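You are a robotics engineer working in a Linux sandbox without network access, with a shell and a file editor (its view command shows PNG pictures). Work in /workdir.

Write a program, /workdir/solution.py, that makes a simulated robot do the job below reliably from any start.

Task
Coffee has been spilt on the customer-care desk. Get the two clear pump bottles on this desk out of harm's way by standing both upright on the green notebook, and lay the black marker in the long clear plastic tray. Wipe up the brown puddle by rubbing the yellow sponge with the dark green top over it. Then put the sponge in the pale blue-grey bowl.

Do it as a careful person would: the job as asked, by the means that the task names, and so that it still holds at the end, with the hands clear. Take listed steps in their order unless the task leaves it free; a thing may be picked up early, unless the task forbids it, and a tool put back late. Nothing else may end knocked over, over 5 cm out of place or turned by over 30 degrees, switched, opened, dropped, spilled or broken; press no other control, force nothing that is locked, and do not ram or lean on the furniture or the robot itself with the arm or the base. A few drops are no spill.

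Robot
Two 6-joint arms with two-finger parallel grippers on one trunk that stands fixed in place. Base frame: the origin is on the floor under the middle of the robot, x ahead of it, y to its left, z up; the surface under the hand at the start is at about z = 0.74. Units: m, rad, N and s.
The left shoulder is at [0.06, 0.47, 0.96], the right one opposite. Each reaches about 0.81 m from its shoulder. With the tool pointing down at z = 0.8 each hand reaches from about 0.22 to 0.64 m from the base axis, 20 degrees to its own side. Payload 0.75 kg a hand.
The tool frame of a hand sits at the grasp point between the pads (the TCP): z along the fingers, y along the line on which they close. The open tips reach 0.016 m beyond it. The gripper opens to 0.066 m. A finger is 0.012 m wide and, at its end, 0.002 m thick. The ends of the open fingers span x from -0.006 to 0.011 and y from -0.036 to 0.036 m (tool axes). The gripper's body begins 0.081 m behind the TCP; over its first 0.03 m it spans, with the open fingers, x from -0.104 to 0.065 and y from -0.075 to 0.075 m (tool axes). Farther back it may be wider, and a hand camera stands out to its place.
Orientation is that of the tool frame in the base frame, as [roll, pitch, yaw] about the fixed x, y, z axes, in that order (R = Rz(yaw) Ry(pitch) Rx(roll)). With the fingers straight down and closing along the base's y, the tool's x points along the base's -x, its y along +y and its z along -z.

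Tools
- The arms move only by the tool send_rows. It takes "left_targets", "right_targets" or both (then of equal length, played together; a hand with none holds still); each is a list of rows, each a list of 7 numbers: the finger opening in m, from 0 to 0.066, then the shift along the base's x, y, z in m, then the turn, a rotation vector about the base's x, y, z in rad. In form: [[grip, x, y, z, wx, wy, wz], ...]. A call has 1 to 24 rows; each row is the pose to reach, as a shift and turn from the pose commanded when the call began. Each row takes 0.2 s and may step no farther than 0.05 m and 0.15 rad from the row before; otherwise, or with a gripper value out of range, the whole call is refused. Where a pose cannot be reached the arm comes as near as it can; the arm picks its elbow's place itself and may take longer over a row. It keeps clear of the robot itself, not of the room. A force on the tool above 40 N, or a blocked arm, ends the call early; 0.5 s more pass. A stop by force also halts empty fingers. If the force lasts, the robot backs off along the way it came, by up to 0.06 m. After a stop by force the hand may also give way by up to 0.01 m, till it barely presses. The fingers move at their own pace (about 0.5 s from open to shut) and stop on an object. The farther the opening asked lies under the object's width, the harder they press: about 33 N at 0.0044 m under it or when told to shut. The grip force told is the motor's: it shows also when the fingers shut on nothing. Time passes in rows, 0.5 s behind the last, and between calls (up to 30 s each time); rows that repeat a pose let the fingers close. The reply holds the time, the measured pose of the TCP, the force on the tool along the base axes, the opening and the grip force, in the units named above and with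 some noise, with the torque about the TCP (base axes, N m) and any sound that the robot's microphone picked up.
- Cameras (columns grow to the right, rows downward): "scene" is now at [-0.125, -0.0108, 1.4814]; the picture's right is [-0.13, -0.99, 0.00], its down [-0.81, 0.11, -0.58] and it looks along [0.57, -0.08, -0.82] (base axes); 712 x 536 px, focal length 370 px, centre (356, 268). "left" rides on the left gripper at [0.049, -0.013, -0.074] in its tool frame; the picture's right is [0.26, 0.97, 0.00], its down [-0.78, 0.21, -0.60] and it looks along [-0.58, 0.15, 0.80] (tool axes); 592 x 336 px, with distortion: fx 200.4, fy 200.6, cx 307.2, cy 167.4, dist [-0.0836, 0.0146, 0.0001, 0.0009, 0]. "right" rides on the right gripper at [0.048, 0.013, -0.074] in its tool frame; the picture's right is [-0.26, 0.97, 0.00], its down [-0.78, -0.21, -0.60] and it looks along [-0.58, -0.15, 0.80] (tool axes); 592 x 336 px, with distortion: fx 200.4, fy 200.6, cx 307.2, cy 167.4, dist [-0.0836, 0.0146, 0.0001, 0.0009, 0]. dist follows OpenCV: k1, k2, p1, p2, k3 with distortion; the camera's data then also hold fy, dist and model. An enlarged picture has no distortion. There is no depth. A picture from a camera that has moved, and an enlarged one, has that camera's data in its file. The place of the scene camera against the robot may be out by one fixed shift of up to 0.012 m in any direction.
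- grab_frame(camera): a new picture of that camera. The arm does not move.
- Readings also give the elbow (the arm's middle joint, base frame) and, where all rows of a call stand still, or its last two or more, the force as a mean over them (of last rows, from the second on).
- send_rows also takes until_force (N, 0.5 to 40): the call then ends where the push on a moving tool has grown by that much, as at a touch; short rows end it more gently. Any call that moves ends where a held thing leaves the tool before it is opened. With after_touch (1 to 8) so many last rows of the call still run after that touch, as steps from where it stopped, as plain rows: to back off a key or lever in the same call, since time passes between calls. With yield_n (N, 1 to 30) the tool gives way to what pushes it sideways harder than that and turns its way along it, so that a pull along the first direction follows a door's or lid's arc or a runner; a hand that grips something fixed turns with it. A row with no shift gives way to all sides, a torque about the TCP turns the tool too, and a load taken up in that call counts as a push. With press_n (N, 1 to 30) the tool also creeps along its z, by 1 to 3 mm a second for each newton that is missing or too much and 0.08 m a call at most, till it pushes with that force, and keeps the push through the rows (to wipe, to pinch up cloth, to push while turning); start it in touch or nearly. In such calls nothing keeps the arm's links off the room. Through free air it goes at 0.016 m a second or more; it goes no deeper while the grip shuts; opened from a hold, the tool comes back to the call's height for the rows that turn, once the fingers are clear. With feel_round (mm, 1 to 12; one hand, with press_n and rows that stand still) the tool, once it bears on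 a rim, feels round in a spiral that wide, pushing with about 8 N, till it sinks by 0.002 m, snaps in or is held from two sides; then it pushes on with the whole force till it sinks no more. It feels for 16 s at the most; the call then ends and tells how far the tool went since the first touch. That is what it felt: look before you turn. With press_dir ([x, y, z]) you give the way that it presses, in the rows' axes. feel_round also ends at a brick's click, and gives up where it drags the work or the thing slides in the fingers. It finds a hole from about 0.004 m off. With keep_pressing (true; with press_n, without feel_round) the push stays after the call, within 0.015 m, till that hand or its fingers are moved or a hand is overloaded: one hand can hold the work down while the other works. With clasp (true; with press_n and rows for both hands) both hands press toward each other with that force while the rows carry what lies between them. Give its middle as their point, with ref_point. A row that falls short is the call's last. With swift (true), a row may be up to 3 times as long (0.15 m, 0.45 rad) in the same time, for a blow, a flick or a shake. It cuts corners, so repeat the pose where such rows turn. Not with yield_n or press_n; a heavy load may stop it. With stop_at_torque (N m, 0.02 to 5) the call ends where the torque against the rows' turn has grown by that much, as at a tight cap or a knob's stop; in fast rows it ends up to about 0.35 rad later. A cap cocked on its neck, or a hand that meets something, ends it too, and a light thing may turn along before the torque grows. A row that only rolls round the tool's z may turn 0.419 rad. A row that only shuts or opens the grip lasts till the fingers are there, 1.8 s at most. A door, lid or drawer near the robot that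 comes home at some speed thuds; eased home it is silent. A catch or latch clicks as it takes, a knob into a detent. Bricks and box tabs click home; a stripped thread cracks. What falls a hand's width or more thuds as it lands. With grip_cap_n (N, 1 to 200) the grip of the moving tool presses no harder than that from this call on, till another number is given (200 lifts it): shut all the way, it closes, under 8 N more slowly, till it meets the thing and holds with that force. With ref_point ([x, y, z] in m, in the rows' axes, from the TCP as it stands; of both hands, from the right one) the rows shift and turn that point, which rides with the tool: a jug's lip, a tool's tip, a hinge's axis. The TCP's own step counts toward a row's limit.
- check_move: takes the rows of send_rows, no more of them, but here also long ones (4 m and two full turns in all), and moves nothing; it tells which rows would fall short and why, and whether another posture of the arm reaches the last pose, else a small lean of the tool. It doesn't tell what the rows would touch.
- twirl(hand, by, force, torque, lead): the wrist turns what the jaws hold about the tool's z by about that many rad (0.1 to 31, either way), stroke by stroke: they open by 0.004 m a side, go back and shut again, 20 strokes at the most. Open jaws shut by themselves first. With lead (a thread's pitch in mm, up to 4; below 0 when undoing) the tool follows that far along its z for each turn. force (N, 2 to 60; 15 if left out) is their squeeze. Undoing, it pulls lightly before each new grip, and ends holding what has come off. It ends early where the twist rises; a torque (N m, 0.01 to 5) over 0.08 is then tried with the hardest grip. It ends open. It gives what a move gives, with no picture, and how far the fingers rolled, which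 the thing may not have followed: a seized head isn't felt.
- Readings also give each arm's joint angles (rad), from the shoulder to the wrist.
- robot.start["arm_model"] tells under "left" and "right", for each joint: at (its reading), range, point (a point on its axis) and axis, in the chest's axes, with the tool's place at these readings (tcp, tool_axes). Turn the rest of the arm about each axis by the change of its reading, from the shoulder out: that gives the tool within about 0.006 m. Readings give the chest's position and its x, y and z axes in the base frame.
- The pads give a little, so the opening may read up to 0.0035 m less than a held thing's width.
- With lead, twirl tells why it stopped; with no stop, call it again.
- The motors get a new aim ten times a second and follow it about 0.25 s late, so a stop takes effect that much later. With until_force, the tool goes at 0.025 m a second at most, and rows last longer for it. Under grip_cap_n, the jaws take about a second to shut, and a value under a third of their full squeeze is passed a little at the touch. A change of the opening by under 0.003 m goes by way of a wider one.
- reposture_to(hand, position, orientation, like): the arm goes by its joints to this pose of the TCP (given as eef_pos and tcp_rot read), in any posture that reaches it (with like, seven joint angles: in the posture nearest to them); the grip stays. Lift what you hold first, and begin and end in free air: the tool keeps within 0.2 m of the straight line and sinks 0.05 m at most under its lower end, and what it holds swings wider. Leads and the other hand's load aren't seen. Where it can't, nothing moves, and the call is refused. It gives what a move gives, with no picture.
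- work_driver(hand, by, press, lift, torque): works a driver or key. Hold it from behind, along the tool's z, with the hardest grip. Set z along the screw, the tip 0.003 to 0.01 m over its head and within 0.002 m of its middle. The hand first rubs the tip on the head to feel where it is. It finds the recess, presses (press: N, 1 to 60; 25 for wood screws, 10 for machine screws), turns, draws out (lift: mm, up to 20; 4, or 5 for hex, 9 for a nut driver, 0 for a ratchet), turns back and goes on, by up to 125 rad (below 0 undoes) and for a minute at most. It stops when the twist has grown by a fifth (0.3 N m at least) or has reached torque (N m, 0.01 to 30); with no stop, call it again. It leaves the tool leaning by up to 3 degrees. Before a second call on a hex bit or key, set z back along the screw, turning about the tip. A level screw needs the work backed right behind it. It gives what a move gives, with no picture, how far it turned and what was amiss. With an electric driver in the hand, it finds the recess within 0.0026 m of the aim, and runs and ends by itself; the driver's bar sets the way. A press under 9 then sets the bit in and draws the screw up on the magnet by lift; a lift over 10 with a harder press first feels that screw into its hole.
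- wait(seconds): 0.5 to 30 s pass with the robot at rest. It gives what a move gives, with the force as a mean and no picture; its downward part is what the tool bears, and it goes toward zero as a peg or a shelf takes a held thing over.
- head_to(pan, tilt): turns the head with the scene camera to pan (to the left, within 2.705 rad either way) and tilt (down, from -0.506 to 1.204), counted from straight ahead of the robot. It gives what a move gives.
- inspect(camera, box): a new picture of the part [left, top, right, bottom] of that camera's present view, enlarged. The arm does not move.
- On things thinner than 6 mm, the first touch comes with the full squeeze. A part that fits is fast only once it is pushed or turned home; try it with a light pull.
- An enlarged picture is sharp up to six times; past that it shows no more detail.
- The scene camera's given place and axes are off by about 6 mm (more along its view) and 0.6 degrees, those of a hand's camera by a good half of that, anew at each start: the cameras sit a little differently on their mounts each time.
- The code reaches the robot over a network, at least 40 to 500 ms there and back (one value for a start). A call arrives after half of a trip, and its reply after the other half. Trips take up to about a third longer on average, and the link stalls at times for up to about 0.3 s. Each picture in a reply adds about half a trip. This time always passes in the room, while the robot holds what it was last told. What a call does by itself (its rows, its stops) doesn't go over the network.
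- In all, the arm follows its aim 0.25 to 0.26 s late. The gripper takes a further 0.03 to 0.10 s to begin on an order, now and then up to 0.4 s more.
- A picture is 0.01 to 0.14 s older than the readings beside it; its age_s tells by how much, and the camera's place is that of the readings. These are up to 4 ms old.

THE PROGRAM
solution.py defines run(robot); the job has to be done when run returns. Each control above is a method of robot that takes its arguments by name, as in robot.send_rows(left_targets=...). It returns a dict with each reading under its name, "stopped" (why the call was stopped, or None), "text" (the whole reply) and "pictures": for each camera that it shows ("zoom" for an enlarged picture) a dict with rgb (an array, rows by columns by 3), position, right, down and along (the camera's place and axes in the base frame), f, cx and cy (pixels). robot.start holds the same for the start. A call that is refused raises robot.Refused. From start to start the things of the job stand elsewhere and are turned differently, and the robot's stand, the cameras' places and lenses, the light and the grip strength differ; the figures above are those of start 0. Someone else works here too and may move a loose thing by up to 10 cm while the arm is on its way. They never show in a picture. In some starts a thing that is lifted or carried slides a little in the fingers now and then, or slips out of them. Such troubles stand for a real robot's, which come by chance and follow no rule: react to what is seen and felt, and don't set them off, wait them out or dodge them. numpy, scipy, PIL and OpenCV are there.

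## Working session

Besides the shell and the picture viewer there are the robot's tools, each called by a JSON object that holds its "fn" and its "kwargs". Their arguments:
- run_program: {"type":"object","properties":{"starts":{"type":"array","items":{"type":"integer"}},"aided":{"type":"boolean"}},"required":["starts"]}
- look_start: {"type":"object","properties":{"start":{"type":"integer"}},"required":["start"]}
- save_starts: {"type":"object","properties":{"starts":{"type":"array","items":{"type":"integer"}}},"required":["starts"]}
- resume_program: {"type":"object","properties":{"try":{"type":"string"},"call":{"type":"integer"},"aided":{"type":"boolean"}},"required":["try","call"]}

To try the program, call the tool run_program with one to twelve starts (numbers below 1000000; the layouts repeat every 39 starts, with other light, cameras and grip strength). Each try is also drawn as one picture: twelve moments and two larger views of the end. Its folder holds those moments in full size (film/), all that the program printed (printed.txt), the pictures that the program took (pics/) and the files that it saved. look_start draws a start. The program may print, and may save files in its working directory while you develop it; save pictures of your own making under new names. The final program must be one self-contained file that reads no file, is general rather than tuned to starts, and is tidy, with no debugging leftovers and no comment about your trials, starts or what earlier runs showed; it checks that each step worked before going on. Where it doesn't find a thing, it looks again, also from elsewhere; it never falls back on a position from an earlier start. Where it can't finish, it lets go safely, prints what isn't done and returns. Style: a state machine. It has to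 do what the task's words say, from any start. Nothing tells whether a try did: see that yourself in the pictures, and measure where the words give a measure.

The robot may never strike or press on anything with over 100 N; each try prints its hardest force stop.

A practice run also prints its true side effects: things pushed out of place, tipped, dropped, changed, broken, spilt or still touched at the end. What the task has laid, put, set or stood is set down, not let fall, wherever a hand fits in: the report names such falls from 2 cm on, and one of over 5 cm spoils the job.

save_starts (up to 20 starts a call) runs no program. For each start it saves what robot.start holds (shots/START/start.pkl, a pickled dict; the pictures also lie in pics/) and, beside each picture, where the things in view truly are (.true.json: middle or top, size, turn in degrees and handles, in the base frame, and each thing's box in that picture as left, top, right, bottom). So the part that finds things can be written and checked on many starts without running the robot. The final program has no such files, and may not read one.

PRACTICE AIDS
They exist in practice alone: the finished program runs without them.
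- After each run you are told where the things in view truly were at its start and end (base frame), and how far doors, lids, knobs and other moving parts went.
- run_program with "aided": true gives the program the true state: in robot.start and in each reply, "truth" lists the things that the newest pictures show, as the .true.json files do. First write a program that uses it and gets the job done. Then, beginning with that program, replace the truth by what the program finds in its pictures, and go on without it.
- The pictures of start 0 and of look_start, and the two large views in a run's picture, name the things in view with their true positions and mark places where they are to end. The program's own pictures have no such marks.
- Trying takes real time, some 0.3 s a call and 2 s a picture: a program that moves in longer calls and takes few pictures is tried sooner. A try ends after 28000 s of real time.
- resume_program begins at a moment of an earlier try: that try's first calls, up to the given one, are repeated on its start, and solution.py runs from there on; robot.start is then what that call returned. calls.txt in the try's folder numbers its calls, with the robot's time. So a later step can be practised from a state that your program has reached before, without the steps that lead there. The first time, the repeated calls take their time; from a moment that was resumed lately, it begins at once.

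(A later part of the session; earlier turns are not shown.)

View /workdir/dev/b.png

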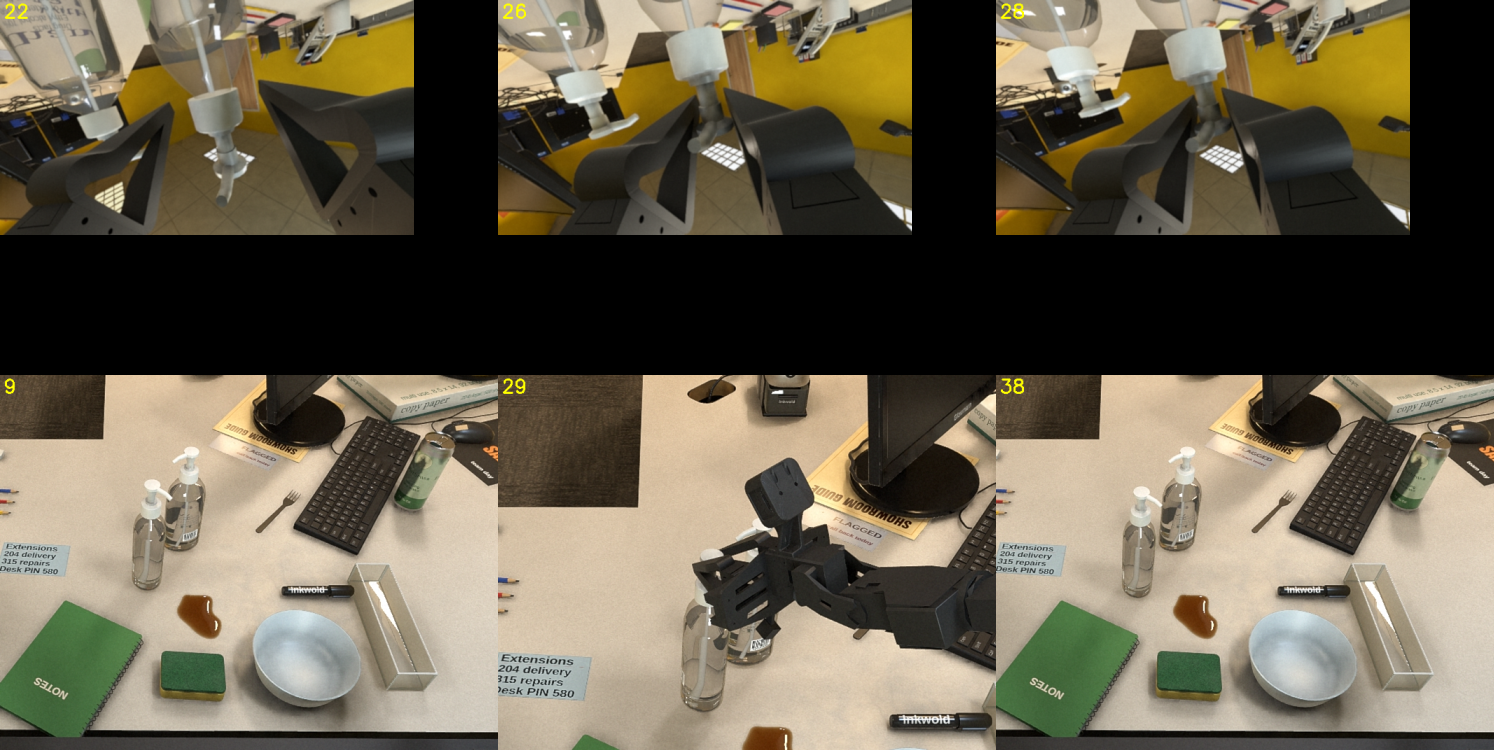

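View /workdir/dev/a.png

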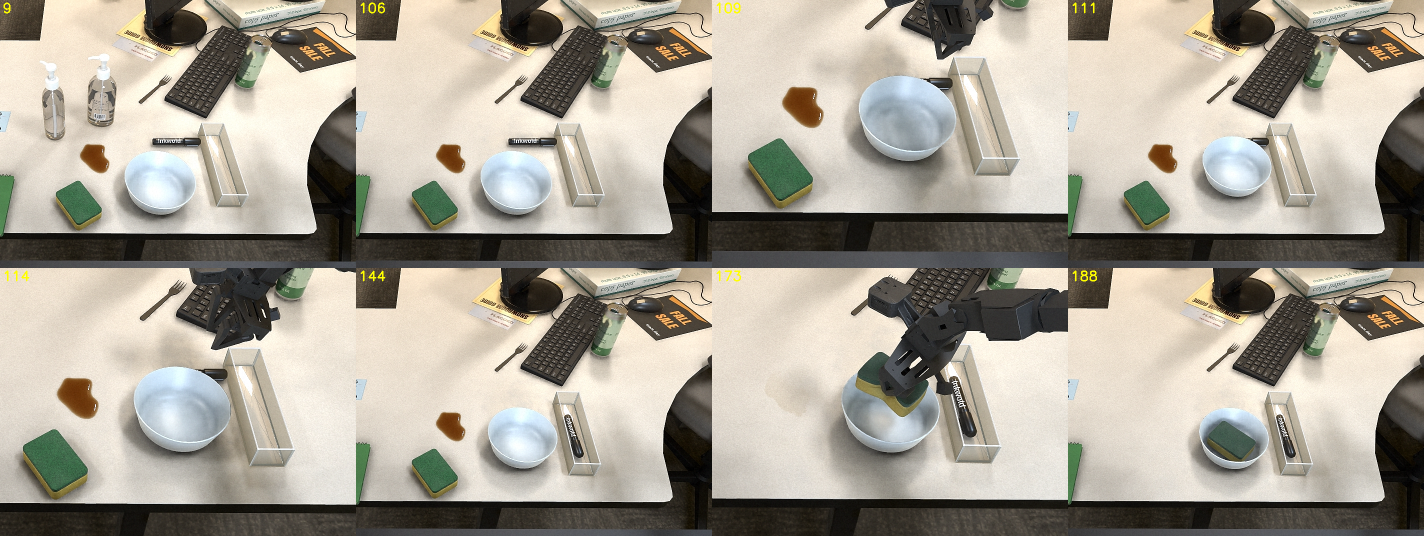

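{"fn": "run_program", "kwargs": {"starts": [1048,1049,1050,1051,1052,1053,1054,1055,1056,1057,1058,1059]}}

```text
start 1048: the program ran to its end; ended at 377 s after 197 calls; force stops 0; side effects: none; picture: runs/057_start1048/film.png
truly, at the start (base frame, m): front sanitizer bottle middle [0.534, 0.122, 0.835], turned 17.0 degrees; notebook middle [0.35, 0.298, 0.746], turned -82.0 degrees; back sanitizer bottle middle [0.638, 0.092, 0.831], turned 32.0 degrees; marker middle [0.48, -0.183, 0.749], turned -180.0 degrees; acrylic pen tray top [0.402, -0.28, 0.743], turned 180.0 degrees; sponge middle [0.3, 0.068, 0.756]; plastic bowl middle [0.341, -0.125, 0.768], turned -64.0 degrees; front sanitizer bottle pump middle [0.532, 0.118, 0.95], slid to -0.0 (shut 0.0, open 0.013); back sanitizer bottle pump middle [0.641, 0.094, 0.942], slid to -0.0 (shut 0.0, open 0.013); extension card middle [0.56, 0.31, 0.74], turned -94.0 degrees; ticket card middle [0.57, 0.47, 0.74], turned -87.0 degrees; acrylic pen tray middle [0.402, -0.28, 0.764], turned 180.0 degrees; pencil middle [0.68, 0.458, 0.743], turned 180.0 degrees; marker cap middle [0.479, -0.231, 0.75], turned -180.0 degrees; pencil middle [0.716, 0.454, 0.743], turned 178.0 degrees; pencil middle [0.751, 0.45, 0.743], turned 175.0 degrees
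truly, at the end (base frame, m): front sanitizer bottle middle [0.389, 0.314, 0.848], turned 29.0 degrees; notebook middle [0.35, 0.298, 0.746], turned -82.0 degrees; back sanitizer bottle middle [0.295, 0.293, 0.844], turned 28.0 degrees; marker middle [0.417, -0.286, 0.753], turned 90.0 degrees; acrylic pen tray top [0.403, -0.283, 0.743], turned 179.0 degrees; sponge middle [0.334, -0.131, 0.762]; plastic bowl middle [0.33, -0.127, 0.768], turned -60.0 degrees; front sanitizer bottle pump middle [0.388, 0.31, 0.963], slid to -0.0 (shut 0.0, open 0.013); back sanitizer bottle pump middle [0.298, 0.295, 0.955], slid to -0.0 (shut 0.0, open 0.013); marker cap middle [0.37, -0.286, 0.754], turned 90.0 degrees; acrylic pen tray middle [0.403, -0.283, 0.764], turned 179.0 degrees; ticket card middle [0.57, 0.47, 0.74], turned -87.0 degrees
truly, parts that move: front sanitizer bottle pump slides from 0 (shut) to 13 (open) mm: -0 at the start, -0 to -0 on the way, -0 at the end; back sanitizer bottle pump slides from 0 (shut) to 13 (open) mm: -0 at the start, -0 to -0 on the way, -0 at the end; escape key slides from 0 (shut) to 3 (open) mm: 0 at the start, 0 to 0 on the way, 0 at the end; tick key slides from 0 (shut) to 3 (open) mm: 0 at the start, 0 to 0 on the way, 0 at the end; one key slides from 0 (shut) to 3 (open) mm: 0 at the start, 0 to 0 on the way, 0 at the end; function one key slides from 0 (shut) to 3 (open) mm: 0 at the start, 0 to 0 on the way, 0 at the end; tab key slides from 0 (shut) to 3 (open) mm: 0 at the start, 0 to 0 on the way, 0 at the end; function two key slides from 0 (shut) to 3 (open) mm: 0 at the start, 0 to 0 on the way, 0 at the end
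The job is done.

start 1049: the program ran to its end; ended at 363 s after 187 calls; force stops 0; side effects: none; picture: runs/057_start1049/film.png
truly, at the start (base frame, m): front sanitizer bottle middle [0.57, -0.026, 0.835], turned 177.0 degrees; notebook middle [0.352, 0.175, 0.746], turned 169.0 degrees; back sanitizer bottle middle [0.622, -0.144, 0.831], turned 170.0 degrees; marker middle [0.53, -0.333, 0.749], turned -180.0 degrees; acrylic pen tray top [0.452, -0.43, 0.743], turned 180.0 degrees; sponge middle [0.333, -0.028, 0.756]; plastic bowl middle [0.381, -0.243, 0.768], turned 82.0 degrees; front sanitizer bottle pump middle [0.573, -0.023, 0.95], slid to -0.0 (shut 0.0, open 0.013); back sanitizer bottle pump middle [0.618, -0.144, 0.942], slid to -0.0 (shut 0.0, open 0.013); acrylic pen tray middle [0.452, -0.43, 0.764], turned 180.0 degrees; marker cap middle [0.529, -0.381, 0.75], turned -180.0 degrees; extension card middle [0.61, 0.16, 0.74], turned -94.0 degrees; control key middle [0.641, -0.434, 0.754], slid to 0.0 (shut 0.0, open 0.003); caps key middle [0.666, -0.406, 0.756], slid to 0.0 (shut 0.0, open 0.003); tick key middle [0.682, -0.37, 0.758], slid to 0.0 (shut 0.0, open 0.003); tab key middle [0.675, -0.389, 0.757], slid to 0.0 (shut 0.0, open 0.003)
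truly, at the end (base frame, m): front sanitizer bottle middle [0.379, 0.215, 0.848], turned 179.0 degrees; notebook middle [0.352, 0.175, 0.746], turned 169.0 degrees; back sanitizer bottle middle [0.331, 0.133, 0.844], turned -151.0 degrees; marker middle [0.466, -0.432, 0.753], turned 90.0 degrees; acrylic pen tray top [0.453, -0.431, 0.743], turned 180.0 degrees; sponge middle [0.38, -0.238, 0.76]; plastic bowl middle [0.379, -0.238, 0.768], turned 84.0 degrees; front sanitizer bottle pump middle [0.383, 0.218, 0.963], slid to -0.0 (shut 0.0, open 0.013); marker cap middle [0.418, -0.431, 0.754], turned 90.0 degrees; acrylic pen tray middle [0.453, -0.431, 0.764], turned 180.0 degrees; back sanitizer bottle pump middle [0.327, 0.131, 0.955], slid to -0.0 (shut 0.0, open 0.013); mug middle [0.64, 0.63, 0.787], turned 20.0 degrees
truly, parts that move: front sanitizer bottle pump slides from 0 (shut) to 13 (open) mm: -0 at the start, -0 to -0 on the way, -0 at the end; back sanitizer bottle pump slides from 0 (shut) to 13 (open) mm: -0 at the start, -0 to 0.1 on the way, -0 at the end; control key slides from 0 (shut) to 3 (open) mm: 0 at the start, 0 to 0 on the way, 0 at the end; caps key slides from 0 (shut) to 3 (open) mm: 0 at the start, 0 to 0 on the way, 0 at the end; tick key slides from 0 (shut) to 3 (open) mm: 0 at the start, 0 to 0 on the way, 0 at the end; tab key slides from 0 (shut) to 3 (open) mm: 0 at the start, 0 to 0 on the way, 0 at the end; shift key slides from 0 (shut) to 3 (open) mm: 0 at the start, 0 to 0 on the way, 0 at the end; escape key slides from 0 (shut) to 3 (open) mm: 0 at the start, 0 to 0 on the way, 0 at the end
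The job is done.

start 1050: the program ran to its end; ended at 416 s after 222 calls; force stops 2, the hardest at 40 N; side effects: none; picture: runs/057_start1050/film.png
truly, at the start (base frame, m): front sanitizer bottle middle [0.547, 0.309, 0.835], turned 172.0 degrees; notebook middle [0.341, 0.455, 0.746], turned -122.0 degrees; back sanitizer bottle middle [0.644, 0.239, 0.831], turned 161.0 degrees; marker middle [0.48, 0.017, 0.749], turned -180.0 degrees; acrylic pen tray top [0.402, -0.08, 0.743], turned 180.0 degrees; sponge middle [0.281, 0.262, 0.756]; plastic bowl middle [0.34, 0.07, 0.768], turned 59.0 degrees; front sanitizer bottle pump middle [0.55, 0.311, 0.95], slid to -0.0 (shut 0.0, open 0.013); acrylic pen tray middle [0.402, -0.08, 0.764], turned 180.0 degrees; marker cap middle [0.479, -0.031, 0.75], turned -180.0 degrees; back sanitizer bottle pump middle [0.64, 0.24, 0.942], slid to -0.0 (shut 0.0, open 0.013); control key middle [0.591, -0.084, 0.754], slid to 0.0 (shut 0.0, open 0.003); extension card middle [0.56, 0.51, 0.74], turned -94.0 degrees; shift key middle [0.61, -0.074, 0.755], slid to 0.0 (shut 0.0, open 0.003); caps key middle [0.616, -0.056, 0.756], slid to 0.0 (shut 0.0, open 0.003); function key middle [0.611, -0.098, 0.754], slid to 0.0 (shut 0.0, open 0.003)
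truly, at the end (base frame, m): front sanitizer bottle middle [0.395, 0.45, 0.848], turned -174.0 degrees; notebook middle [0.341, 0.455, 0.746], turned -122.0 degrees; back sanitizer bottle middle [0.298, 0.468, 0.844], turned -178.0 degrees; marker middle [0.414, -0.081, 0.753], turned -93.0 degrees; acrylic pen tray top [0.402, -0.08, 0.743], turned 180.0 degrees; sponge middle [0.339, 0.069, 0.76]; plastic bowl middle [0.339, 0.069, 0.768], turned 60.0 degrees; back sanitizer bottle pump middle [0.294, 0.468, 0.955], slid to -0.0 (shut 0.0, open 0.013); front sanitizer bottle pump middle [0.397, 0.453, 0.963], slid to -0.0 (shut 0.0, open 0.013); chair left armrest middle [0.545, -0.604, 0.752], slid to 0.065 (shut 0.0, open 0.07); extension card middle [0.56, 0.51, 0.74], turned -94.0 degrees; ticket card middle [0.57, 0.67, 0.74], turned -87.0 degrees
truly, parts that move: front sanitizer bottle pump slides from 0 (shut) to 13 (open) mm: -0 at the start, -0 to -0 on the way, -0 at the end; back sanitizer bottle pump slides from 0 (shut) to 13 (open) mm: -0 at the start, -0 to -0 on the way, -0 at the end; control key slides from 0 (shut) to 3 (open) mm: 0 at the start, 0 to 0 on the way, 0 at the end; shift key slides from 0 (shut) to 3 (open) mm: 0 at the start, 0 to 0 on the way, 0 at the end; caps key slides from 0 (shut) to 3 (open) mm: 0 at the start, 0 to 0 on the way, 0 at the end; function key slides from 0 (shut) to 3 (open) mm: 0 at the start, 0 to 0 on the way, 0 at the end; tab key slides from 0 (shut) to 3 (open) mm: 0 at the start, 0 to 0 on the way, 0 at the end; tick key slides from 0 (shut) to 3 (open) mm: 0 at the start, 0 to 0 on the way, 0 at the end
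The job is done.

start 1051: the program ran to its end; ended at 354 s after 180 calls; force stops 0; side effects: none; picture: runs/057_start1051/film.png
truly, at the start (base frame, m): front sanitizer bottle middle [0.585, 0.002, 0.835], turned -46.0 degrees; notebook middle [0.418, 0.104, 0.746], turned 90.0 degrees; back sanitizer bottle middle [0.66, -0.105, 0.831], turned -28.0 degrees; marker middle [0.53, -0.283, 0.749], turned -180.0 degrees; acrylic pen tray top [0.453, -0.38, 0.743], turned -180.0 degrees; sponge middle [0.375, -0.039, 0.756]; plastic bowl middle [0.39, -0.195, 0.768], turned -178.0 degrees; front sanitizer bottle pump middle [0.581, 0.002, 0.95], slid to -0.0 (shut 0.0, open 0.013); acrylic pen tray middle [0.453, -0.38, 0.764], turned -180.0 degrees; marker cap middle [0.529, -0.33, 0.75], turned -180.0 degrees; back sanitizer bottle pump middle [0.664, -0.107, 0.942], slid to -0.0 (shut 0.0, open 0.013); extension card middle [0.61, 0.21, 0.74], turned -94.0 degrees; control key middle [0.641, -0.384, 0.754], slid to 0.0 (shut 0.0, open 0.003); caps key middle [0.666, -0.356, 0.756], slid to 0.0 (shut 0.0, open 0.003); shift key middle [0.66, -0.374, 0.755], slid to 0.0 (shut 0.0, open 0.003); tab key middle [0.675, -0.338, 0.757], slid to 0.0 (shut 0.0, open 0.003)
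truly, at the end (base frame, m): front sanitizer bottle middle [0.47, 0.118, 0.848], turned -55.0 degrees; notebook middle [0.418, 0.104, 0.746], turned 90.0 degrees; back sanitizer bottle middle [0.362, 0.139, 0.844], turned 4.0 degrees; marker middle [0.469, -0.386, 0.753], turned 88.0 degrees; acrylic pen tray top [0.453, -0.384, 0.743], turned 179.0 degrees; sponge middle [0.392, -0.195, 0.76]; plastic bowl middle [0.391, -0.195, 0.768], turned -178.0 degrees; marker cap middle [0.422, -0.383, 0.754], turned 88.0 degrees; acrylic pen tray middle [0.453, -0.384, 0.764], turned 179.0 degrees; back sanitizer bottle pump middle [0.366, 0.14, 0.955], slid to -0.0 (shut 0.0, open 0.013); front sanitizer bottle pump middle [0.465, 0.118, 0.963], slid to -0.0 (shut 0.0, open 0.013)
truly, parts that move: front sanitizer bottle pump slides from 0 (shut) to 13 (open) mm: -0 at the start, -0 to -0 on the way, -0 at the end; back sanitizer bottle pump slides from 0 (shut) to 13 (open) mm: -0 at the start, -0 to -0 on the way, -0 at the end; control key slides from 0 (shut) to 3 (open) mm: 0 at the start, 0 to 0 on the way, 0 at the end; caps key slides from 0 (shut) to 3 (open) mm: 0 at the start, 0 to 0 on the way, 0 at the end; shift key slides from 0 (shut) to 3 (open) mm: 0 at the start, 0 to 0 on the way, 0 at the end; tab key slides from 0 (shut) to 3 (open) mm: 0 at the start, 0 to 0 on the way, 0 at the end; tick key slides from 0 (shut) to 3 (open) mm: 0 at the start, 0 to 0 on the way, 0 at the end; escape key slides from 0 (shut) to 3 (open) mm: 0 at the start, 0 to 0 on the way, 0 at the end
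The job is done.

start 1052: the program ran to its end; ended at 327 s after 183 calls; force stops 0; side effects: none; picture: runs/057_start1052/film.png
truly, at the start (base frame, m): front sanitizer bottle middle [0.558, 0.029, 0.835], turned -161.0 degrees; notebook middle [0.358, 0.216, 0.746], turned 124.0 degrees; back sanitizer bottle middle [0.553, -0.088, 0.831], turned -101.0 degrees; marker middle [0.48, -0.283, 0.749], turned -180.0 degrees; acrylic pen tray top [0.403, -0.38, 0.743], turned -180.0 degrees; sponge middle [0.282, -0.055, 0.756]; plastic bowl middle [0.34, -0.21, 0.768], turned -180.0 degrees; back sanitizer bottle pump middle [0.553, -0.092, 0.942], slid to -0.0 (shut 0.0, open 0.013); marker cap middle [0.479, -0.33, 0.75], turned -180.0 degrees; front sanitizer bottle pump middle [0.56, 0.033, 0.95], slid to -0.0 (shut 0.0, open 0.013); acrylic pen tray middle [0.403, -0.38, 0.764], turned -180.0 degrees; tick key middle [0.632, -0.32, 0.758], slid to 0.0 (shut 0.0, open 0.003); control key middle [0.591, -0.384, 0.754], slid to 0.0 (shut 0.0, open 0.003); tab key middle [0.625, -0.338, 0.757], slid to 0.0 (shut 0.0, open 0.003); caps key middle [0.616, -0.356, 0.756], slid to 0.0 (shut 0.0, open 0.003); escape key middle [0.644, -0.302, 0.759], slid to 0.0 (shut 0.0, open 0.003)
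truly, at the end (base frame, m): front sanitizer bottle middle [0.396, 0.256, 0.848], turned -152.0 degrees; notebook middle [0.358, 0.216, 0.746], turned 124.0 degrees; back sanitizer bottle middle [0.325, 0.181, 0.844], turned -61.0 degrees; marker middle [0.409, -0.38, 0.753], turned 96.0 degrees; acrylic pen tray top [0.403, -0.38, 0.743], turned -180.0 degrees; sponge middle [0.338, -0.214, 0.76]; plastic bowl middle [0.338, -0.214, 0.768], turned 179.0 degrees; front sanitizer bottle pump middle [0.397, 0.26, 0.963], slid to -0.0 (shut 0.0, open 0.013); marker cap middle [0.361, -0.384, 0.754], turned 96.0 degrees; acrylic pen tray middle [0.403, -0.38, 0.764], turned -180.0 degrees; back sanitizer bottle pump middle [0.327, 0.178, 0.955], slid to -0.0 (shut 0.0, open 0.013); mug middle [0.59, 0.68, 0.787], turned 20.0 degrees; control key middle [0.591, -0.384, 0.754], slid to 0.0 (shut 0.0, open 0.003); ticket card middle [0.57, 0.37, 0.74], turned -87.0 degrees; function key middle [0.611, -0.398, 0.754], slid to 0.0 (shut 0.0, open 0.003)
truly, parts that move: back sanitizer bottle pump slides from 0 (shut) to 13 (open) mm: -0 at the start, -0 to -0 on the way, -0 at the end; front sanitizer bottle pump slides from 0 (shut) to 13 (open) mm: -0 at the start, -0 to -0 on the way, -0 at the end; tick key slides from 0 (shut) to 3 (open) mm: 0 at the start, 0 to 0 on the way, 0 at the end; control key slides from 0 (shut) to 3 (open) mm: 0 at the start, 0 to 0 on the way, 0 at the end; tab key slides from 0 (shut) to 3 (open) mm: 0 at the start, 0 to 0 on the way, 0 at the end; caps key slides from 0 (shut) to 3 (open) mm: 0 at the start, 0 to 0 on the way, 0 at the end; escape key slides from 0 (shut) to 3 (open) mm: 0 at the start, 0 to 0 on the way, 0 at the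 end; shift key slides from 0 (shut) to 3 (open) mm: 0 at the start, 0 to 0 on the way, 0 at the end
The job is done.

start 1053: the program ran to its end; ended at 339 s after 180 calls; force stops 0; side effects: none; picture: runs/057_start1053/film.png
truly, at the start (base frame, m): front sanitizer bottle middle [0.547, 0.009, 0.835], turned 172.0 degrees; notebook middle [0.369, 0.113, 0.746], turned -45.0 degrees; back sanitizer bottle middle [0.643, -0.13, 0.831], turned 67.0 degrees; marker middle [0.48, -0.283, 0.749], turned -180.0 degrees; acrylic pen tray top [0.403, -0.38, 0.743], turned -180.0 degrees; sponge middle [0.285, -0.076, 0.756]; plastic bowl middle [0.342, -0.224, 0.768], turned -165.0 degrees; front sanitizer bottle pump middle [0.55, 0.012, 0.95], slid to -0.0 (shut 0.0, open 0.013); acrylic pen tray middle [0.403, -0.38, 0.764], turned -180.0 degrees; marker cap middle [0.479, -0.33, 0.75], turned -180.0 degrees; back sanitizer bottle pump middle [0.644, -0.126, 0.942], slid to -0.0 (shut 0.0, open 0.013); control key middle [0.591, -0.384, 0.754], slid to 0.0 (shut 0.0, open 0.003); shift key middle [0.61, -0.374, 0.755], slid to 0.0 (shut 0.0, open 0.003); caps key middle [0.616, -0.356, 0.756], slid to 0.0 (shut 0.0, open 0.003); tab key middle [0.625, -0.338, 0.757], slid to 0.0 (shut 0.0, open 0.003); function key middle [0.611, -0.398, 0.754], slid to 0.0 (shut 0.0, open 0.003)
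truly, at the end (base frame, m): front sanitizer bottle middle [0.403, 0.153, 0.848], turned 170.0 degrees; notebook middle [0.369, 0.113, 0.746], turned -45.0 degrees; back sanitizer bottle middle [0.331, 0.085, 0.844], turned 101.0 degrees; marker middle [0.411, -0.381, 0.753], turned 93.0 degrees; acrylic pen tray top [0.402, -0.381, 0.743], turned -180.0 degrees; sponge middle [0.342, -0.223, 0.76]; plastic bowl middle [0.341, -0.222, 0.768], turned -166.0 degrees; marker cap middle [0.364, -0.383, 0.754], turned 93.0 degrees; acrylic pen tray middle [0.402, -0.381, 0.764], turned -180.0 degrees; front sanitizer bottle pump middle [0.407, 0.156, 0.963], slid to -0.0 (shut 0.0, open 0.013); mug middle [0.59, 0.68, 0.787], turned 20.0 degrees; control key middle [0.591, -0.384, 0.754], slid to 0.0 (shut 0.0, open 0.003); ticket card middle [0.57, 0.37, 0.74], turned -87.0 degrees; back sanitizer bottle pump middle [0.33, 0.089, 0.955], slid to -0.0 (shut 0.0, open 0.013); function key middle [0.611, -0.398, 0.754], slid to 0.0 (shut 0.0, open 0.003)
truly, parts that move: front sanitizer bottle pump slides from 0 (shut) to 13 (open) mm: -0 at the start, -0 to -0 on the way, -0 at the end; back sanitizer bottle pump slides from 0 (shut) to 13 (open) mm: -0 at the start, -0 to -0 on the way, -0 at the end; control key slides from 0 (shut) to 3 (open) mm: 0 at the start, 0 to 0 on the way, 0 at the end; shift key slides from 0 (shut) to 3 (open) mm: 0 at the start, 0 to 0 on the way, 0 at the end; caps key slides from 0 (shut) to 3 (open) mm: 0 at the start, 0 to 0 on the way, 0 at the end; tab key slides from 0 (shut) to 3 (open) mm: 0 at the start, 0 to 0 on the way, 0 at the end; function key slides from 0 (shut) to 3 (open) mm: 0 at the start, 0 to 0 on the way, 0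 at the end; tick key slides from 0 (shut) to 3 (open) mm: 0 at the start, 0 to 0 on the way, 0 at the end
The job is done.

start 1054: the program ran to its end; ended at 394 s after 193 calls; force stops 0; side effects: bowl was pushed out of place; picture: runs/057_start1054/film.png
truly, at the start (base frame, m): front sanitizer bottle middle [0.581, 0.067, 0.835], turned 168.0 degrees; notebook middle [0.374, 0.173, 0.746], turned 132.0 degrees; back sanitizer bottle middle [0.634, -0.092, 0.831], turned 42.0 degrees; marker middle [0.53, -0.233, 0.749], turned -180.0 degrees; acrylic pen tray top [0.452, -0.33, 0.743], turned 180.0 degrees; sponge middle [0.37, -0.01, 0.756]; plastic bowl middle [0.384, -0.177, 0.768], turned 39.0 degrees; acrylic pen tray middle [0.452, -0.33, 0.764], turned 180.0 degrees; back sanitizer bottle pump middle [0.637, -0.089, 0.942], slid to -0.0 (shut 0.0, open 0.013); marker cap middle [0.529, -0.281, 0.75], turned -180.0 degrees; mug middle [0.64, 0.73, 0.787], turned 20.0 degrees; front sanitizer bottle pump middle [0.585, 0.069, 0.95], slid to -0.0 (shut 0.0, open 0.013); control key middle [0.641, -0.334, 0.754], slid to 0.0 (shut 0.0, open 0.003); caps key middle [0.666, -0.306, 0.756], slid to 0.0 (shut 0.0, open 0.003); shift key middle [0.659, -0.324, 0.755], slid to 0.0 (shut 0.0, open 0.003); tab key middle [0.675, -0.289, 0.757], slid to 0.0 (shut 0.0, open 0.003)
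truly, at the end (base frame, m): front sanitizer bottle middle [0.407, 0.212, 0.848], turned 169.0 degrees; notebook middle [0.374, 0.173, 0.746], turned 132.0 degrees; back sanitizer bottle middle [0.328, 0.161, 0.844], turned 77.0 degrees; marker middle [0.453, -0.33, 0.753], turned 90.0 degrees; acrylic pen tray top [0.451, -0.33, 0.743], turned 180.0 degrees; sponge middle [0.439, -0.173, 0.761]; plastic bowl middle [0.437, -0.172, 0.768], turned 36.0 degrees; front sanitizer bottle pump middle [0.41, 0.214, 0.963], slid to -0.0 (shut 0.0, open 0.013); back sanitizer bottle pump middle [0.328, 0.165, 0.955], slid to -0.0 (shut 0.0, open 0.013); marker cap middle [0.406, -0.329, 0.754], turned 90.0 degrees; acrylic pen tray middle [0.451, -0.33, 0.764], turned 180.0 degrees
truly, parts that move: back sanitizer bottle pump slides from 0 (shut) to 13 (open) mm: -0 at the start, -0 to -0 on the way, -0 at the end; front sanitizer bottle pump slides from 0 (shut) to 13 (open) mm: -0 at the start, -0 to -0 on the way, -0 at the end; control key slides from 0 (shut) to 3 (open) mm: 0 at the start, 0 to 0 on the way, 0 at the end; caps key slides from 0 (shut) to 3 (open) mm: 0 at the start, 0 to 0 on the way, 0 at the end; shift key slides from 0 (shut) to 3 (open) mm: 0 at the start, 0 to 0 on the way, 0 at the end; tab key slides from 0 (shut) to 3 (open) mm: 0 at the start, 0 to 0 on the way, 0 at the end; tick key slides from 0 (shut) to 3 (open) mm: 0 at the start, 0 to 0 on the way, 0 at the end; escape key slides from 0 (shut) to 3 (open) mm: 0 at the start, 0 to 0 on the way, 0 at the end
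The job is done.

start 1055: the program ran to its end; ended at 334 s after 181 calls; force stops 0; side effects: none; picture: runs/057_start1055/film.png
truly, at the start (base frame, m): front sanitizer bottle middle [0.546, 0.078, 0.835], turned 77.0 degrees; notebook middle [0.363, 0.242, 0.746], turned 35.0 degrees; back sanitizer bottle middle [0.574, -0.08, 0.831], turned -122.0 degrees; marker middle [0.48, -0.233, 0.749], turned -180.0 degrees; acrylic pen tray top [0.402, -0.33, 0.743], turned 180.0 degrees; sponge middle [0.31, 0.016, 0.756]; plastic bowl middle [0.342, -0.167, 0.768], turned 8.0 degrees; back sanitizer bottle pump middle [0.572, -0.084, 0.942], slid to -0.0 (shut 0.0, open 0.013); front sanitizer bottle pump middle [0.548, 0.074, 0.95], slid to -0.0 (shut 0.0, open 0.013); acrylic pen tray middle [0.402, -0.33, 0.764], turned 180.0 degrees; marker cap middle [0.479, -0.281, 0.75], turned -180.0 degrees; tick key middle [0.632, -0.27, 0.758], slid to 0.0 (shut 0.0, open 0.003); control key middle [0.591, -0.334, 0.754], slid to 0.0 (shut 0.0, open 0.003); tab key middle [0.625, -0.289, 0.757], slid to 0.0 (shut 0.0, open 0.003); escape key middle [0.644, -0.252, 0.759], slid to 0.0 (shut 0.0, open 0.003); caps key middle [0.616, -0.306, 0.756], slid to 0.0 (shut 0.0, open 0.003)
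truly, at the end (base frame, m): front sanitizer bottle middle [0.335, 0.29, 0.848], turned 83.0 degrees; notebook middle [0.363, 0.242, 0.746], turned 35.0 degrees; back sanitizer bottle middle [0.374, 0.199, 0.844], turned -94.0 degrees; marker middle [0.408, -0.333, 0.753], turned 87.0 degrees; acrylic pen tray top [0.403, -0.332, 0.743], turned 178.0 degrees; sponge middle [0.344, -0.167, 0.76]; plastic bowl middle [0.344, -0.167, 0.768], turned 7.0 degrees; front sanitizer bottle pump middle [0.338, 0.287, 0.963], slid to -0.0 (shut 0.0, open 0.013); back sanitizer bottle pump middle [0.374, 0.195, 0.955], slid to -0.0 (shut 0.0, open 0.013); marker cap middle [0.36, -0.33, 0.754], turned 87.0 degrees; acrylic pen tray middle [0.403, -0.332, 0.764], turned 178.0 degrees; ticket card middle [0.57, 0.42, 0.74], turned -87.0 degrees; mug middle [0.59, 0.73, 0.787], turned 20.0 degrees
truly, parts that move: back sanitizer bottle pump slides from 0 (shut) to 13 (open) mm: -0 at the start, -0 to -0 on the way, -0 at the end; front sanitizer bottle pump slides from 0 (shut) to 13 (open) mm: -0 at the start, -0 to 1.5 on the way, -0 at the end; tick key slides from 0 (shut) to 3 (open) mm: 0 at the start, 0 to 0 on the way, 0 at the end; control key slides from 0 (shut) to 3 (open) mm: 0 at the start, 0 to 0 on the way, 0 at the end; tab key slides from 0 (shut) to 3 (open) mm: 0 at the start, 0 to 0 on the way, 0 at the end; escape key slides from 0 (shut) to 3 (open) mm: 0 at the start, 0 to 0 on the way, 0 at the end; caps key slides from 0 (shut) to 3 (open) mm: 0 at the start, 0 to 0 on the way, 0 at the end; one key slides from 0 (shut) to 3 (open) mm: 0 at the start, 0 to 0 on the way, 0 at the end
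The job is done.

start 1056: the program ran to its end; ended at 392 s after 187 calls; force stops 0; side effects: none; picture: runs/057_start1056/film.png
truly, at the start (base frame, m): front sanitizer bottle middle [0.559, -0.025, 0.835], turned -22.0 degrees; notebook middle [0.352, 0.15, 0.746], turned -32.0 degrees; back sanitizer bottle middle [0.658, -0.102, 0.831], turned 111.0 degrees; marker middle [0.48, -0.333, 0.749], turned -180.0 degrees; acrylic pen tray top [0.403, -0.43, 0.743], turned -180.0 degrees; sponge middle [0.303, -0.072, 0.756]; plastic bowl middle [0.349, -0.262, 0.768], turned 168.0 degrees; acrylic pen tray middle [0.403, -0.43, 0.764], turned -180.0 degrees; marker cap middle [0.479, -0.38, 0.75], turned -180.0 degrees; mug middle [0.59, 0.63, 0.787], turned 20.0 degrees; control key middle [0.591, -0.434, 0.754], slid to 0.0 (shut 0.0, open 0.003); shift key middle [0.61, -0.424, 0.755], slid to 0.0 (shut 0.0, open 0.003); caps key middle [0.616, -0.406, 0.756], slid to 0.0 (shut 0.0, open 0.003); tab key middle [0.625, -0.388, 0.757], slid to 0.0 (shut 0.0, open 0.003); tick key middle [0.632, -0.37, 0.758], slid to 0.0 (shut 0.0, open 0.003); function key middle [0.611, -0.448, 0.754], slid to 0.0 (shut 0.0, open 0.003)
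truly, at the end (base frame, m): front sanitizer bottle middle [0.398, 0.184, 0.848], turned -1.0 degrees; notebook middle [0.352, 0.15, 0.746], turned -32.0 degrees; back sanitizer bottle middle [0.336, 0.122, 0.844], turned 145.0 degrees; marker middle [0.41, -0.432, 0.753], turned 94.0 degrees; acrylic pen tray top [0.402, -0.432, 0.743], turned -178.0 degrees; sponge middle [0.349, -0.258, 0.76]; plastic bowl middle [0.349, -0.258, 0.768], turned 169.0 degrees; marker cap middle [0.362, -0.435, 0.754], turned 94.0 degrees; acrylic pen tray middle [0.402, -0.432, 0.764], turned -178.0 degrees; front sanitizer bottle pump middle [0.395, 0.181, 0.963], slid to -0.0 (shut 0.0, open 0.013); mug middle [0.59, 0.63, 0.787], turned 20.0 degrees; back sanitizer bottle pump middle [0.332, 0.124, 0.955], slid to -0.0 (shut 0.0, open 0.013); control key middle [0.591, -0.434, 0.754], slid to 0.0 (shut 0.0, open 0.003); function key middle [0.611, -0.448, 0.754], slid to 0.0 (shut 0.0, open 0.003); shift key middle [0.61, -0.424, 0.755], slid to 0.0 (shut 0.0, open 0.003); caps key middle [0.616, -0.406, 0.756], slid to 0.0 (shut 0.0, open 0.003)
truly, parts that move: control key slides from 0 (shut) to 3 (open) mm: 0 at the start, 0 to 0 on the way, 0 at the end; shift key slides from 0 (shut) to 3 (open) mm: 0 at the start, 0 to 0 on the way, 0 at the end; caps key slides from 0 (shut) to 3 (open) mm: 0 at the start, 0 to 0 on the way, 0 at the end; tab key slides from 0 (shut) to 3 (open) mm: 0 at the start, 0 to 0 on the way, 0 at the end; tick key slides from 0 (shut) to 3 (open) mm: 0 at the start, 0 to 0 on the way, 0 at the end; function key slides from 0 (shut) to 3 (open) mm: 0 at the start, 0 to 0 on the way, 0 at the end; escape key slides from 0 (shut) to 3 (open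) mm: 0 at the start, 0 to 0 on the way, 0 at the end; alt key slides from 0 (shut) to 3 (open) mm: 0 at the start, 0 to 0 on the way, 0 at the end
The job is done.

start 1057: the program ran to its end; ended at 360 s after 187 calls; force stops 0; side effects: none; picture: runs/057_start1057/film.png
truly, at the start (base frame, m): front sanitizer bottle middle [0.514, 0.063, 0.835], turned 128.0 degrees; notebook middle [0.395, 0.268, 0.746], turned -162.0 degrees; back sanitizer bottle middle [0.61, 0.04, 0.831], turned 180.0 degrees; marker middle [0.48, -0.233, 0.749], turned -180.0 degrees; acrylic pen tray top [0.403, -0.33, 0.743], turned -180.0 degrees; sponge middle [0.327, 0.054, 0.756]; plastic bowl middle [0.332, -0.171, 0.768], turned -73.0 degrees; front sanitizer bottle pump middle [0.518, 0.062, 0.95], slid to -0.0 (shut 0.0, open 0.013); back sanitizer bottle pump middle [0.606, 0.04, 0.942], slid to -0.0 (shut 0.0, open 0.013); extension card middle [0.56, 0.26, 0.74], turned -94.0 degrees; acrylic pen tray middle [0.403, -0.33, 0.764], turned -180.0 degrees; marker cap middle [0.479, -0.28, 0.75], turned -180.0 degrees
truly, at the end (base frame, m): front sanitizer bottle middle [0.399, 0.21, 0.848], turned 133.0 degrees; notebook middle [0.395, 0.268, 0.746], turned -162.0 degrees; back sanitizer bottle middle [0.404, 0.306, 0.844], turned -173.0 degrees; marker middle [0.414, -0.332, 0.753], turned 83.0 degrees; acrylic pen tray top [0.403, -0.331, 0.743], turned 178.0 degrees; sponge middle [0.331, -0.166, 0.76]; plastic bowl middle [0.332, -0.166, 0.768], turned -72.0 degrees; back sanitizer bottle pump middle [0.4, 0.305, 0.955], slid to -0.0 (shut 0.0, open 0.013); front sanitizer bottle pump middle [0.403, 0.21, 0.963], slid to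 -0.0 (shut 0.0, open 0.013); marker cap middle [0.367, -0.326, 0.754], turned 83.0 degrees; acrylic pen tray middle [0.403, -0.331, 0.764], turned 178.0 degrees; ticket card middle [0.57, 0.42, 0.74], turned -87.0 degrees; mug middle [0.59, 0.73, 0.787], turned 20.0 degrees
truly, parts that move: front sanitizer bottle pump slides from 0 (shut) to 13 (open) mm: -0 at the start, -0 to -0 on the way, -0 at the end; back sanitizer bottle pump slides from 0 (shut) to 13 (open) mm: -0 at the start, -0 to 0.2 on the way, -0 at the end; escape key slides from 0 (shut) to 3 (open) mm: 0 at the start, 0 to 0 on the way, 0 at the end; tick key slides from 0 (shut) to 3 (open) mm: 0 at the start, 0 to 0 on the way, 0 at the end; one key slides from 0 (shut) to 3 (open) mm: 0 at the start, 0 to 0 on the way, 0 at the end; function one key slides from 0 (shut) to 3 (open) mm: 0 at the start, 0 to 0 on the way, 0 at the end; tab key slides from 0 (shut) to 3 (open) mm: 0 at the start, 0 to 0 on the way, 0 at the end; control key slides from 0 (shut) to 3 (open) mm: 0 at the start, 0 to 0 on the way, 0 at the end
The job is done.

start 1058: the program ran to its end; ended at 357 s after 189 calls; force stops 0; side effects: none; picture: runs/057_start1058/film.png
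truly, at the start (base frame, m): front sanitizer bottle middle [0.485, -0.055, 0.835], turned 71.0 degrees; notebook middle [0.291, 0.137, 0.746], turned -153.0 degrees; back sanitizer bottle middle [0.621, -0.105, 0.831], turned 126.0 degrees; marker middle [0.43, -0.283, 0.749], turned -180.0 degrees; acrylic pen tray top [0.352, -0.38, 0.743], turned 180.0 degrees; sponge middle [0.274, -0.049, 0.756]; plastic bowl middle [0.291, -0.215, 0.768], turned 87.0 degrees; front sanitizer bottle pump middle [0.487, -0.059, 0.95], slid to -0.0 (shut 0.0, open 0.013); marker cap middle [0.429, -0.33, 0.75], turned -180.0 degrees; acrylic pen tray middle [0.352, -0.38, 0.764], turned 180.0 degrees; control key middle [0.541, -0.384, 0.754], slid to 0.0 (shut 0.0, open 0.003); shift key middle [0.559, -0.374, 0.755], slid to 0.0 (shut 0.0, open 0.003); caps key middle [0.566, -0.356, 0.756], slid to 0.0 (shut 0.0, open 0.003); function key middle [0.561, -0.398, 0.754], slid to 0.0 (shut 0.0, open 0.003); tab key middle [0.575, -0.339, 0.757], slid to 0.0 (shut 0.0, open 0.003); tick key middle [0.582, -0.32, 0.758], slid to 0.0 (shut 0.0, open 0.003)
truly, at the end (base frame, m): front sanitizer bottle middle [0.264, 0.192, 0.848], turned 103.0 degrees; notebook middle [0.291, 0.137, 0.746], turned -153.0 degrees; back sanitizer bottle middle [0.316, 0.122, 0.844], turned 159.0 degrees; marker middle [0.37, -0.391, 0.753], turned 87.0 degrees; acrylic pen tray top [0.355, -0.39, 0.743], turned 176.0 degrees; sponge middle [0.293, -0.22, 0.761]; plastic bowl middle [0.291, -0.221, 0.768], turned 89.0 degrees; acrylic pen tray middle [0.355, -0.39, 0.764], turned 176.0 degrees; marker cap middle [0.323, -0.387, 0.754], turned 87.0 degrees; front sanitizer bottle pump middle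 [0.267, 0.189, 0.963], slid to -0.0 (shut 0.0, open 0.013); mug middle [0.54, 0.68, 0.787], turned 20.0 degrees; control key middle [0.541, -0.384, 0.754], slid to 0.0 (shut 0.0, open 0.003); function key middle [0.561, -0.398, 0.754], slid to 0.0 (shut 0.0, open 0.003); back sanitizer bottle pump middle [0.312, 0.123, 0.955], slid to -0.0 (shut 0.0, open 0.013); ticket card middle [0.52, 0.37, 0.74], turned -87.0 degrees; shift key middle [0.559, -0.374, 0.755], slid to 0.0 (shut 0.0, open 0.003)
truly, parts that move: front sanitizer bottle pump slides from 0 (shut) to 13 (open) mm: -0 at the start, -0 to -0 on the way, -0 at the end; control key slides from 0 (shut) to 3 (open) mm: 0 at the start, 0 to 0 on the way, 0 at the end; shift key slides from 0 (shut) to 3 (open) mm: 0 at the start, 0 to 0 on the way, 0 at the end; caps key slides from 0 (shut) to 3 (open) mm: 0 at the start, 0 to 0 on the way, 0 at the end; function key slides from 0 (shut) to 3 (open) mm: 0 at the start, 0 to 0 on the way, 0 at the end; tab key slides from 0 (shut) to 3 (open) mm: 0 at the start, 0 to 0 on the way, 0 at the end; tick key slides from 0 (shut) to 3 (open) mm: 0 at the start, 0 to 0 on the way, 0 at the end; alt key slides from 0 (shut) to 3 (open) mm: 0 at the start, 0 to 0 on the way, 0 at the end
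The job is done.

start 1059: the program ran to its end; ended at 387 s after 182 calls; force stops 0; side effects: none; picture: runs/057_start1059/film.png
truly, at the start (base frame, m): front sanitizer bottle middle [0.513, -0.094, 0.835], turned 101.0 degrees; notebook middle [0.341, 0.026, 0.746], turned -87.0 degrees; back sanitizer bottle middle [0.681, -0.208, 0.831], turned 103.0 degrees; marker middle [0.48, -0.383, 0.749], turned -180.0 degrees; acrylic pen tray top [0.403, -0.48, 0.743], turned -180.0 degrees; sponge middle [0.307, -0.14, 0.756]; plastic bowl middle [0.34, -0.31, 0.768], turned -180.0 degrees; front sanitizer bottle pump middle [0.516, -0.096, 0.95], slid to -0.0 (shut 0.0, open 0.013); extension card middle [0.56, 0.11, 0.74], turned -94.0 degrees; acrylic pen tray middle [0.403, -0.48, 0.764], turned -180.0 degrees; marker cap middle [0.479, -0.43, 0.75], turned -180.0 degrees; back sanitizer bottle pump middle [0.68, -0.204, 0.942], slid to -0.0 (shut 0.0, open 0.013); ticket card middle [0.57, 0.27, 0.74], turned -87.0 degrees; control key middle [0.591, -0.484, 0.754], slid to 0.0 (shut 0.0, open 0.003); tick key middle [0.632, -0.42, 0.758], slid to 0.0 (shut 0.0, open 0.003); caps key middle [0.616, -0.456, 0.756], slid to 0.0 (shut 0.0, open 0.003)
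truly, at the end (base frame, m): front sanitizer bottle middle [0.389, 0.038, 0.848], turned 118.0 degrees; notebook middle [0.341, 0.026, 0.746], turned -87.0 degrees; back sanitizer bottle middle [0.295, 0.011, 0.844], turned 144.0 degrees; marker middle [0.414, -0.489, 0.753], turned 91.0 degrees; acrylic pen tray top [0.402, -0.485, 0.743], turned -180.0 degrees; sponge middle [0.339, -0.312, 0.76]; plastic bowl middle [0.339, -0.312, 0.768], turned -178.0 degrees; marker cap middle [0.367, -0.489, 0.754], turned 91.0 degrees; acrylic pen tray middle [0.402, -0.485, 0.764], turned -180.0 degrees; mug middle [0.59, 0.58, 0.787], turned 20.0 degrees; control key middle [0.591, -0.484, 0.754], slid to 0.0 (shut 0.0, open 0.003); function key middle [0.611, -0.498, 0.754], slid to 0.0 (shut 0.0, open 0.003); shift key middle [0.61, -0.474, 0.755], slid to 0.0 (shut 0.0, open 0.003); caps key middle [0.616, -0.456, 0.756], slid to 0.0 (shut 0.0, open 0.003); alt key middle [0.63, -0.511, 0.754], slid to 0.0 (shut 0.0, open 0.003); tab key middle [0.625, -0.438, 0.757], slid to 0.0 (shut 0.0, open 0.003)
truly, parts that move: front sanitizer bottle pump slides from 0 (shut) to 13 (open) mm: -0 at the start, -0 to -0 on the way, -0 at the end; back sanitizer bottle pump slides from 0 (shut) to 13 (open) mm: -0 at the start, -0 to -0 on the way, -0 at the end; control key slides from 0 (shut) to 3 (open) mm: 0 at the start, 0 to 0 on the way, 0 at the end; tick key slides from 0 (shut) to 3 (open) mm: 0 at the start, 0 to 0 on the way, 0 at the end; caps key slides from 0 (shut) to 3 (open) mm: 0 at the start, 0 to 0 on the way, 0 at the end; tab key slides from 0 (shut) to 3 (open) mm: 0 at the start, 0 to 0 on the way, 0 at the end; function key slides from 0 (shut) to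 3 (open) mm: 0 at the start, 0 to 0 on the way, 0 at the end; shift key slides from 0 (shut) to 3 (open) mm: 0 at the start, 0 to 0 on the way, 0 at the end
The job is done.
```

```bash
cd /workdir; cp solution.py dev/solution_056.py; cp -r dev/src dev/src_v10; grep -v send_rows runs/057_start1054/calls.txt | awk '$1>85' | tr '\n' ';'; echo; awk '$1>138' runs/057_start1054/calls.txt | tr '\n' ';'; ls runs/057_start1054/ runs/057_start1054/film
```

```text
86 147.5 s grab_frame;87 147.9 s inspect;97 167.6 s inspect;98 167.8 s inspect;100 176.6 s inspect;102 182.6 s inspect;103 182.8 s inspect;105 195.7 s inspect;106 196.1 s inspect;107 197.5 s grab_frame;109 200.2 s grab_frame;111 202.8 s grab_frame;117 213.2 s inspect;120 220.7 s inspect;134 251.4 s inspect;135 251.6 s inspect;137 262.4 s inspect;138 262.8 s grab_frame;140 265.6 s grab_frame;142 267.9 s grab_frame;146 276.4 s grab_frame;162 317.0 s inspect;164 322.6 s inspect;165 323.1 s inspect;176 353.7 s grab_frame;188 384.2 s grab_frame;191 391.1 s inspect;192 391.4 s inspect;193 394.3 s inspect;
139 265.5 s send_rows;140 265.6 s grab_frame;141 267.7 s send_rows;142 267.9 s grab_frame;143 271.5 s send_rows;144 273.1 s send_rows;145 276.2 s send_rows;146 276.4 s grab_frame;147 282.0 s send_rows;148 282.8 s send_rows;149 284.9 s send_rows;150 287.0 s send_rows;151 288.0 s send_rows;152 293.3 s send_rows;153 295.8 s send_rows;154 297.5 s send_rows;155 299.1 s send_rows;156 301.0 s send_rows;157 302.7 s send_rows;158 308.1 s send_rows;159 313.6 s send_rows;160 314.8 s send_rows;161 316.9 s send_rows;162 317.0 s inspect;163 322.5 s send_rows;164 322.6 s inspect;165 323.1 s inspect;166 327.6 s send_rows;167 329.5 s send_rows;168 331.3 s send_rows;169 333.2 s send_rows;170 335.1 s send_rows;171 336.7 s send_rows;172 338.0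 s send_rows;173 343.4 s send_rows;174 348.9 s send_rows;175 353.5 s send_rows;176 353.7 s grab_frame;177 357.1 s send_rows;178 358.9 s send_rows;179 360.6 s send_rows;180 362.4 s send_rows;181 364.2 s send_rows;182 365.9 s send_rows;183 367.1 s send_rows;184 368.3 s send_rows;185 373.9 s send_rows;186 379.3 s send_rows;187 384.0 s send_rows;188 384.2 s grab_frame;189 386.4 s send_rows;190 390.9 s send_rows;191 391.1 s inspect;192 391.4 s inspect;193 394.3 s inspect;runs/057_start1054/:
calls.txt
film
film.png
pics
printed.txt
solution.py

runs/057_start1054/film:
00_0s.png
01_13s.png
02_54s.png
03_72s.png
04_100s.png
05_118s.png
06_150s.png
07_176s.png
08_233s.png
09_276s.png
10_349s.png
11_394s.png
```

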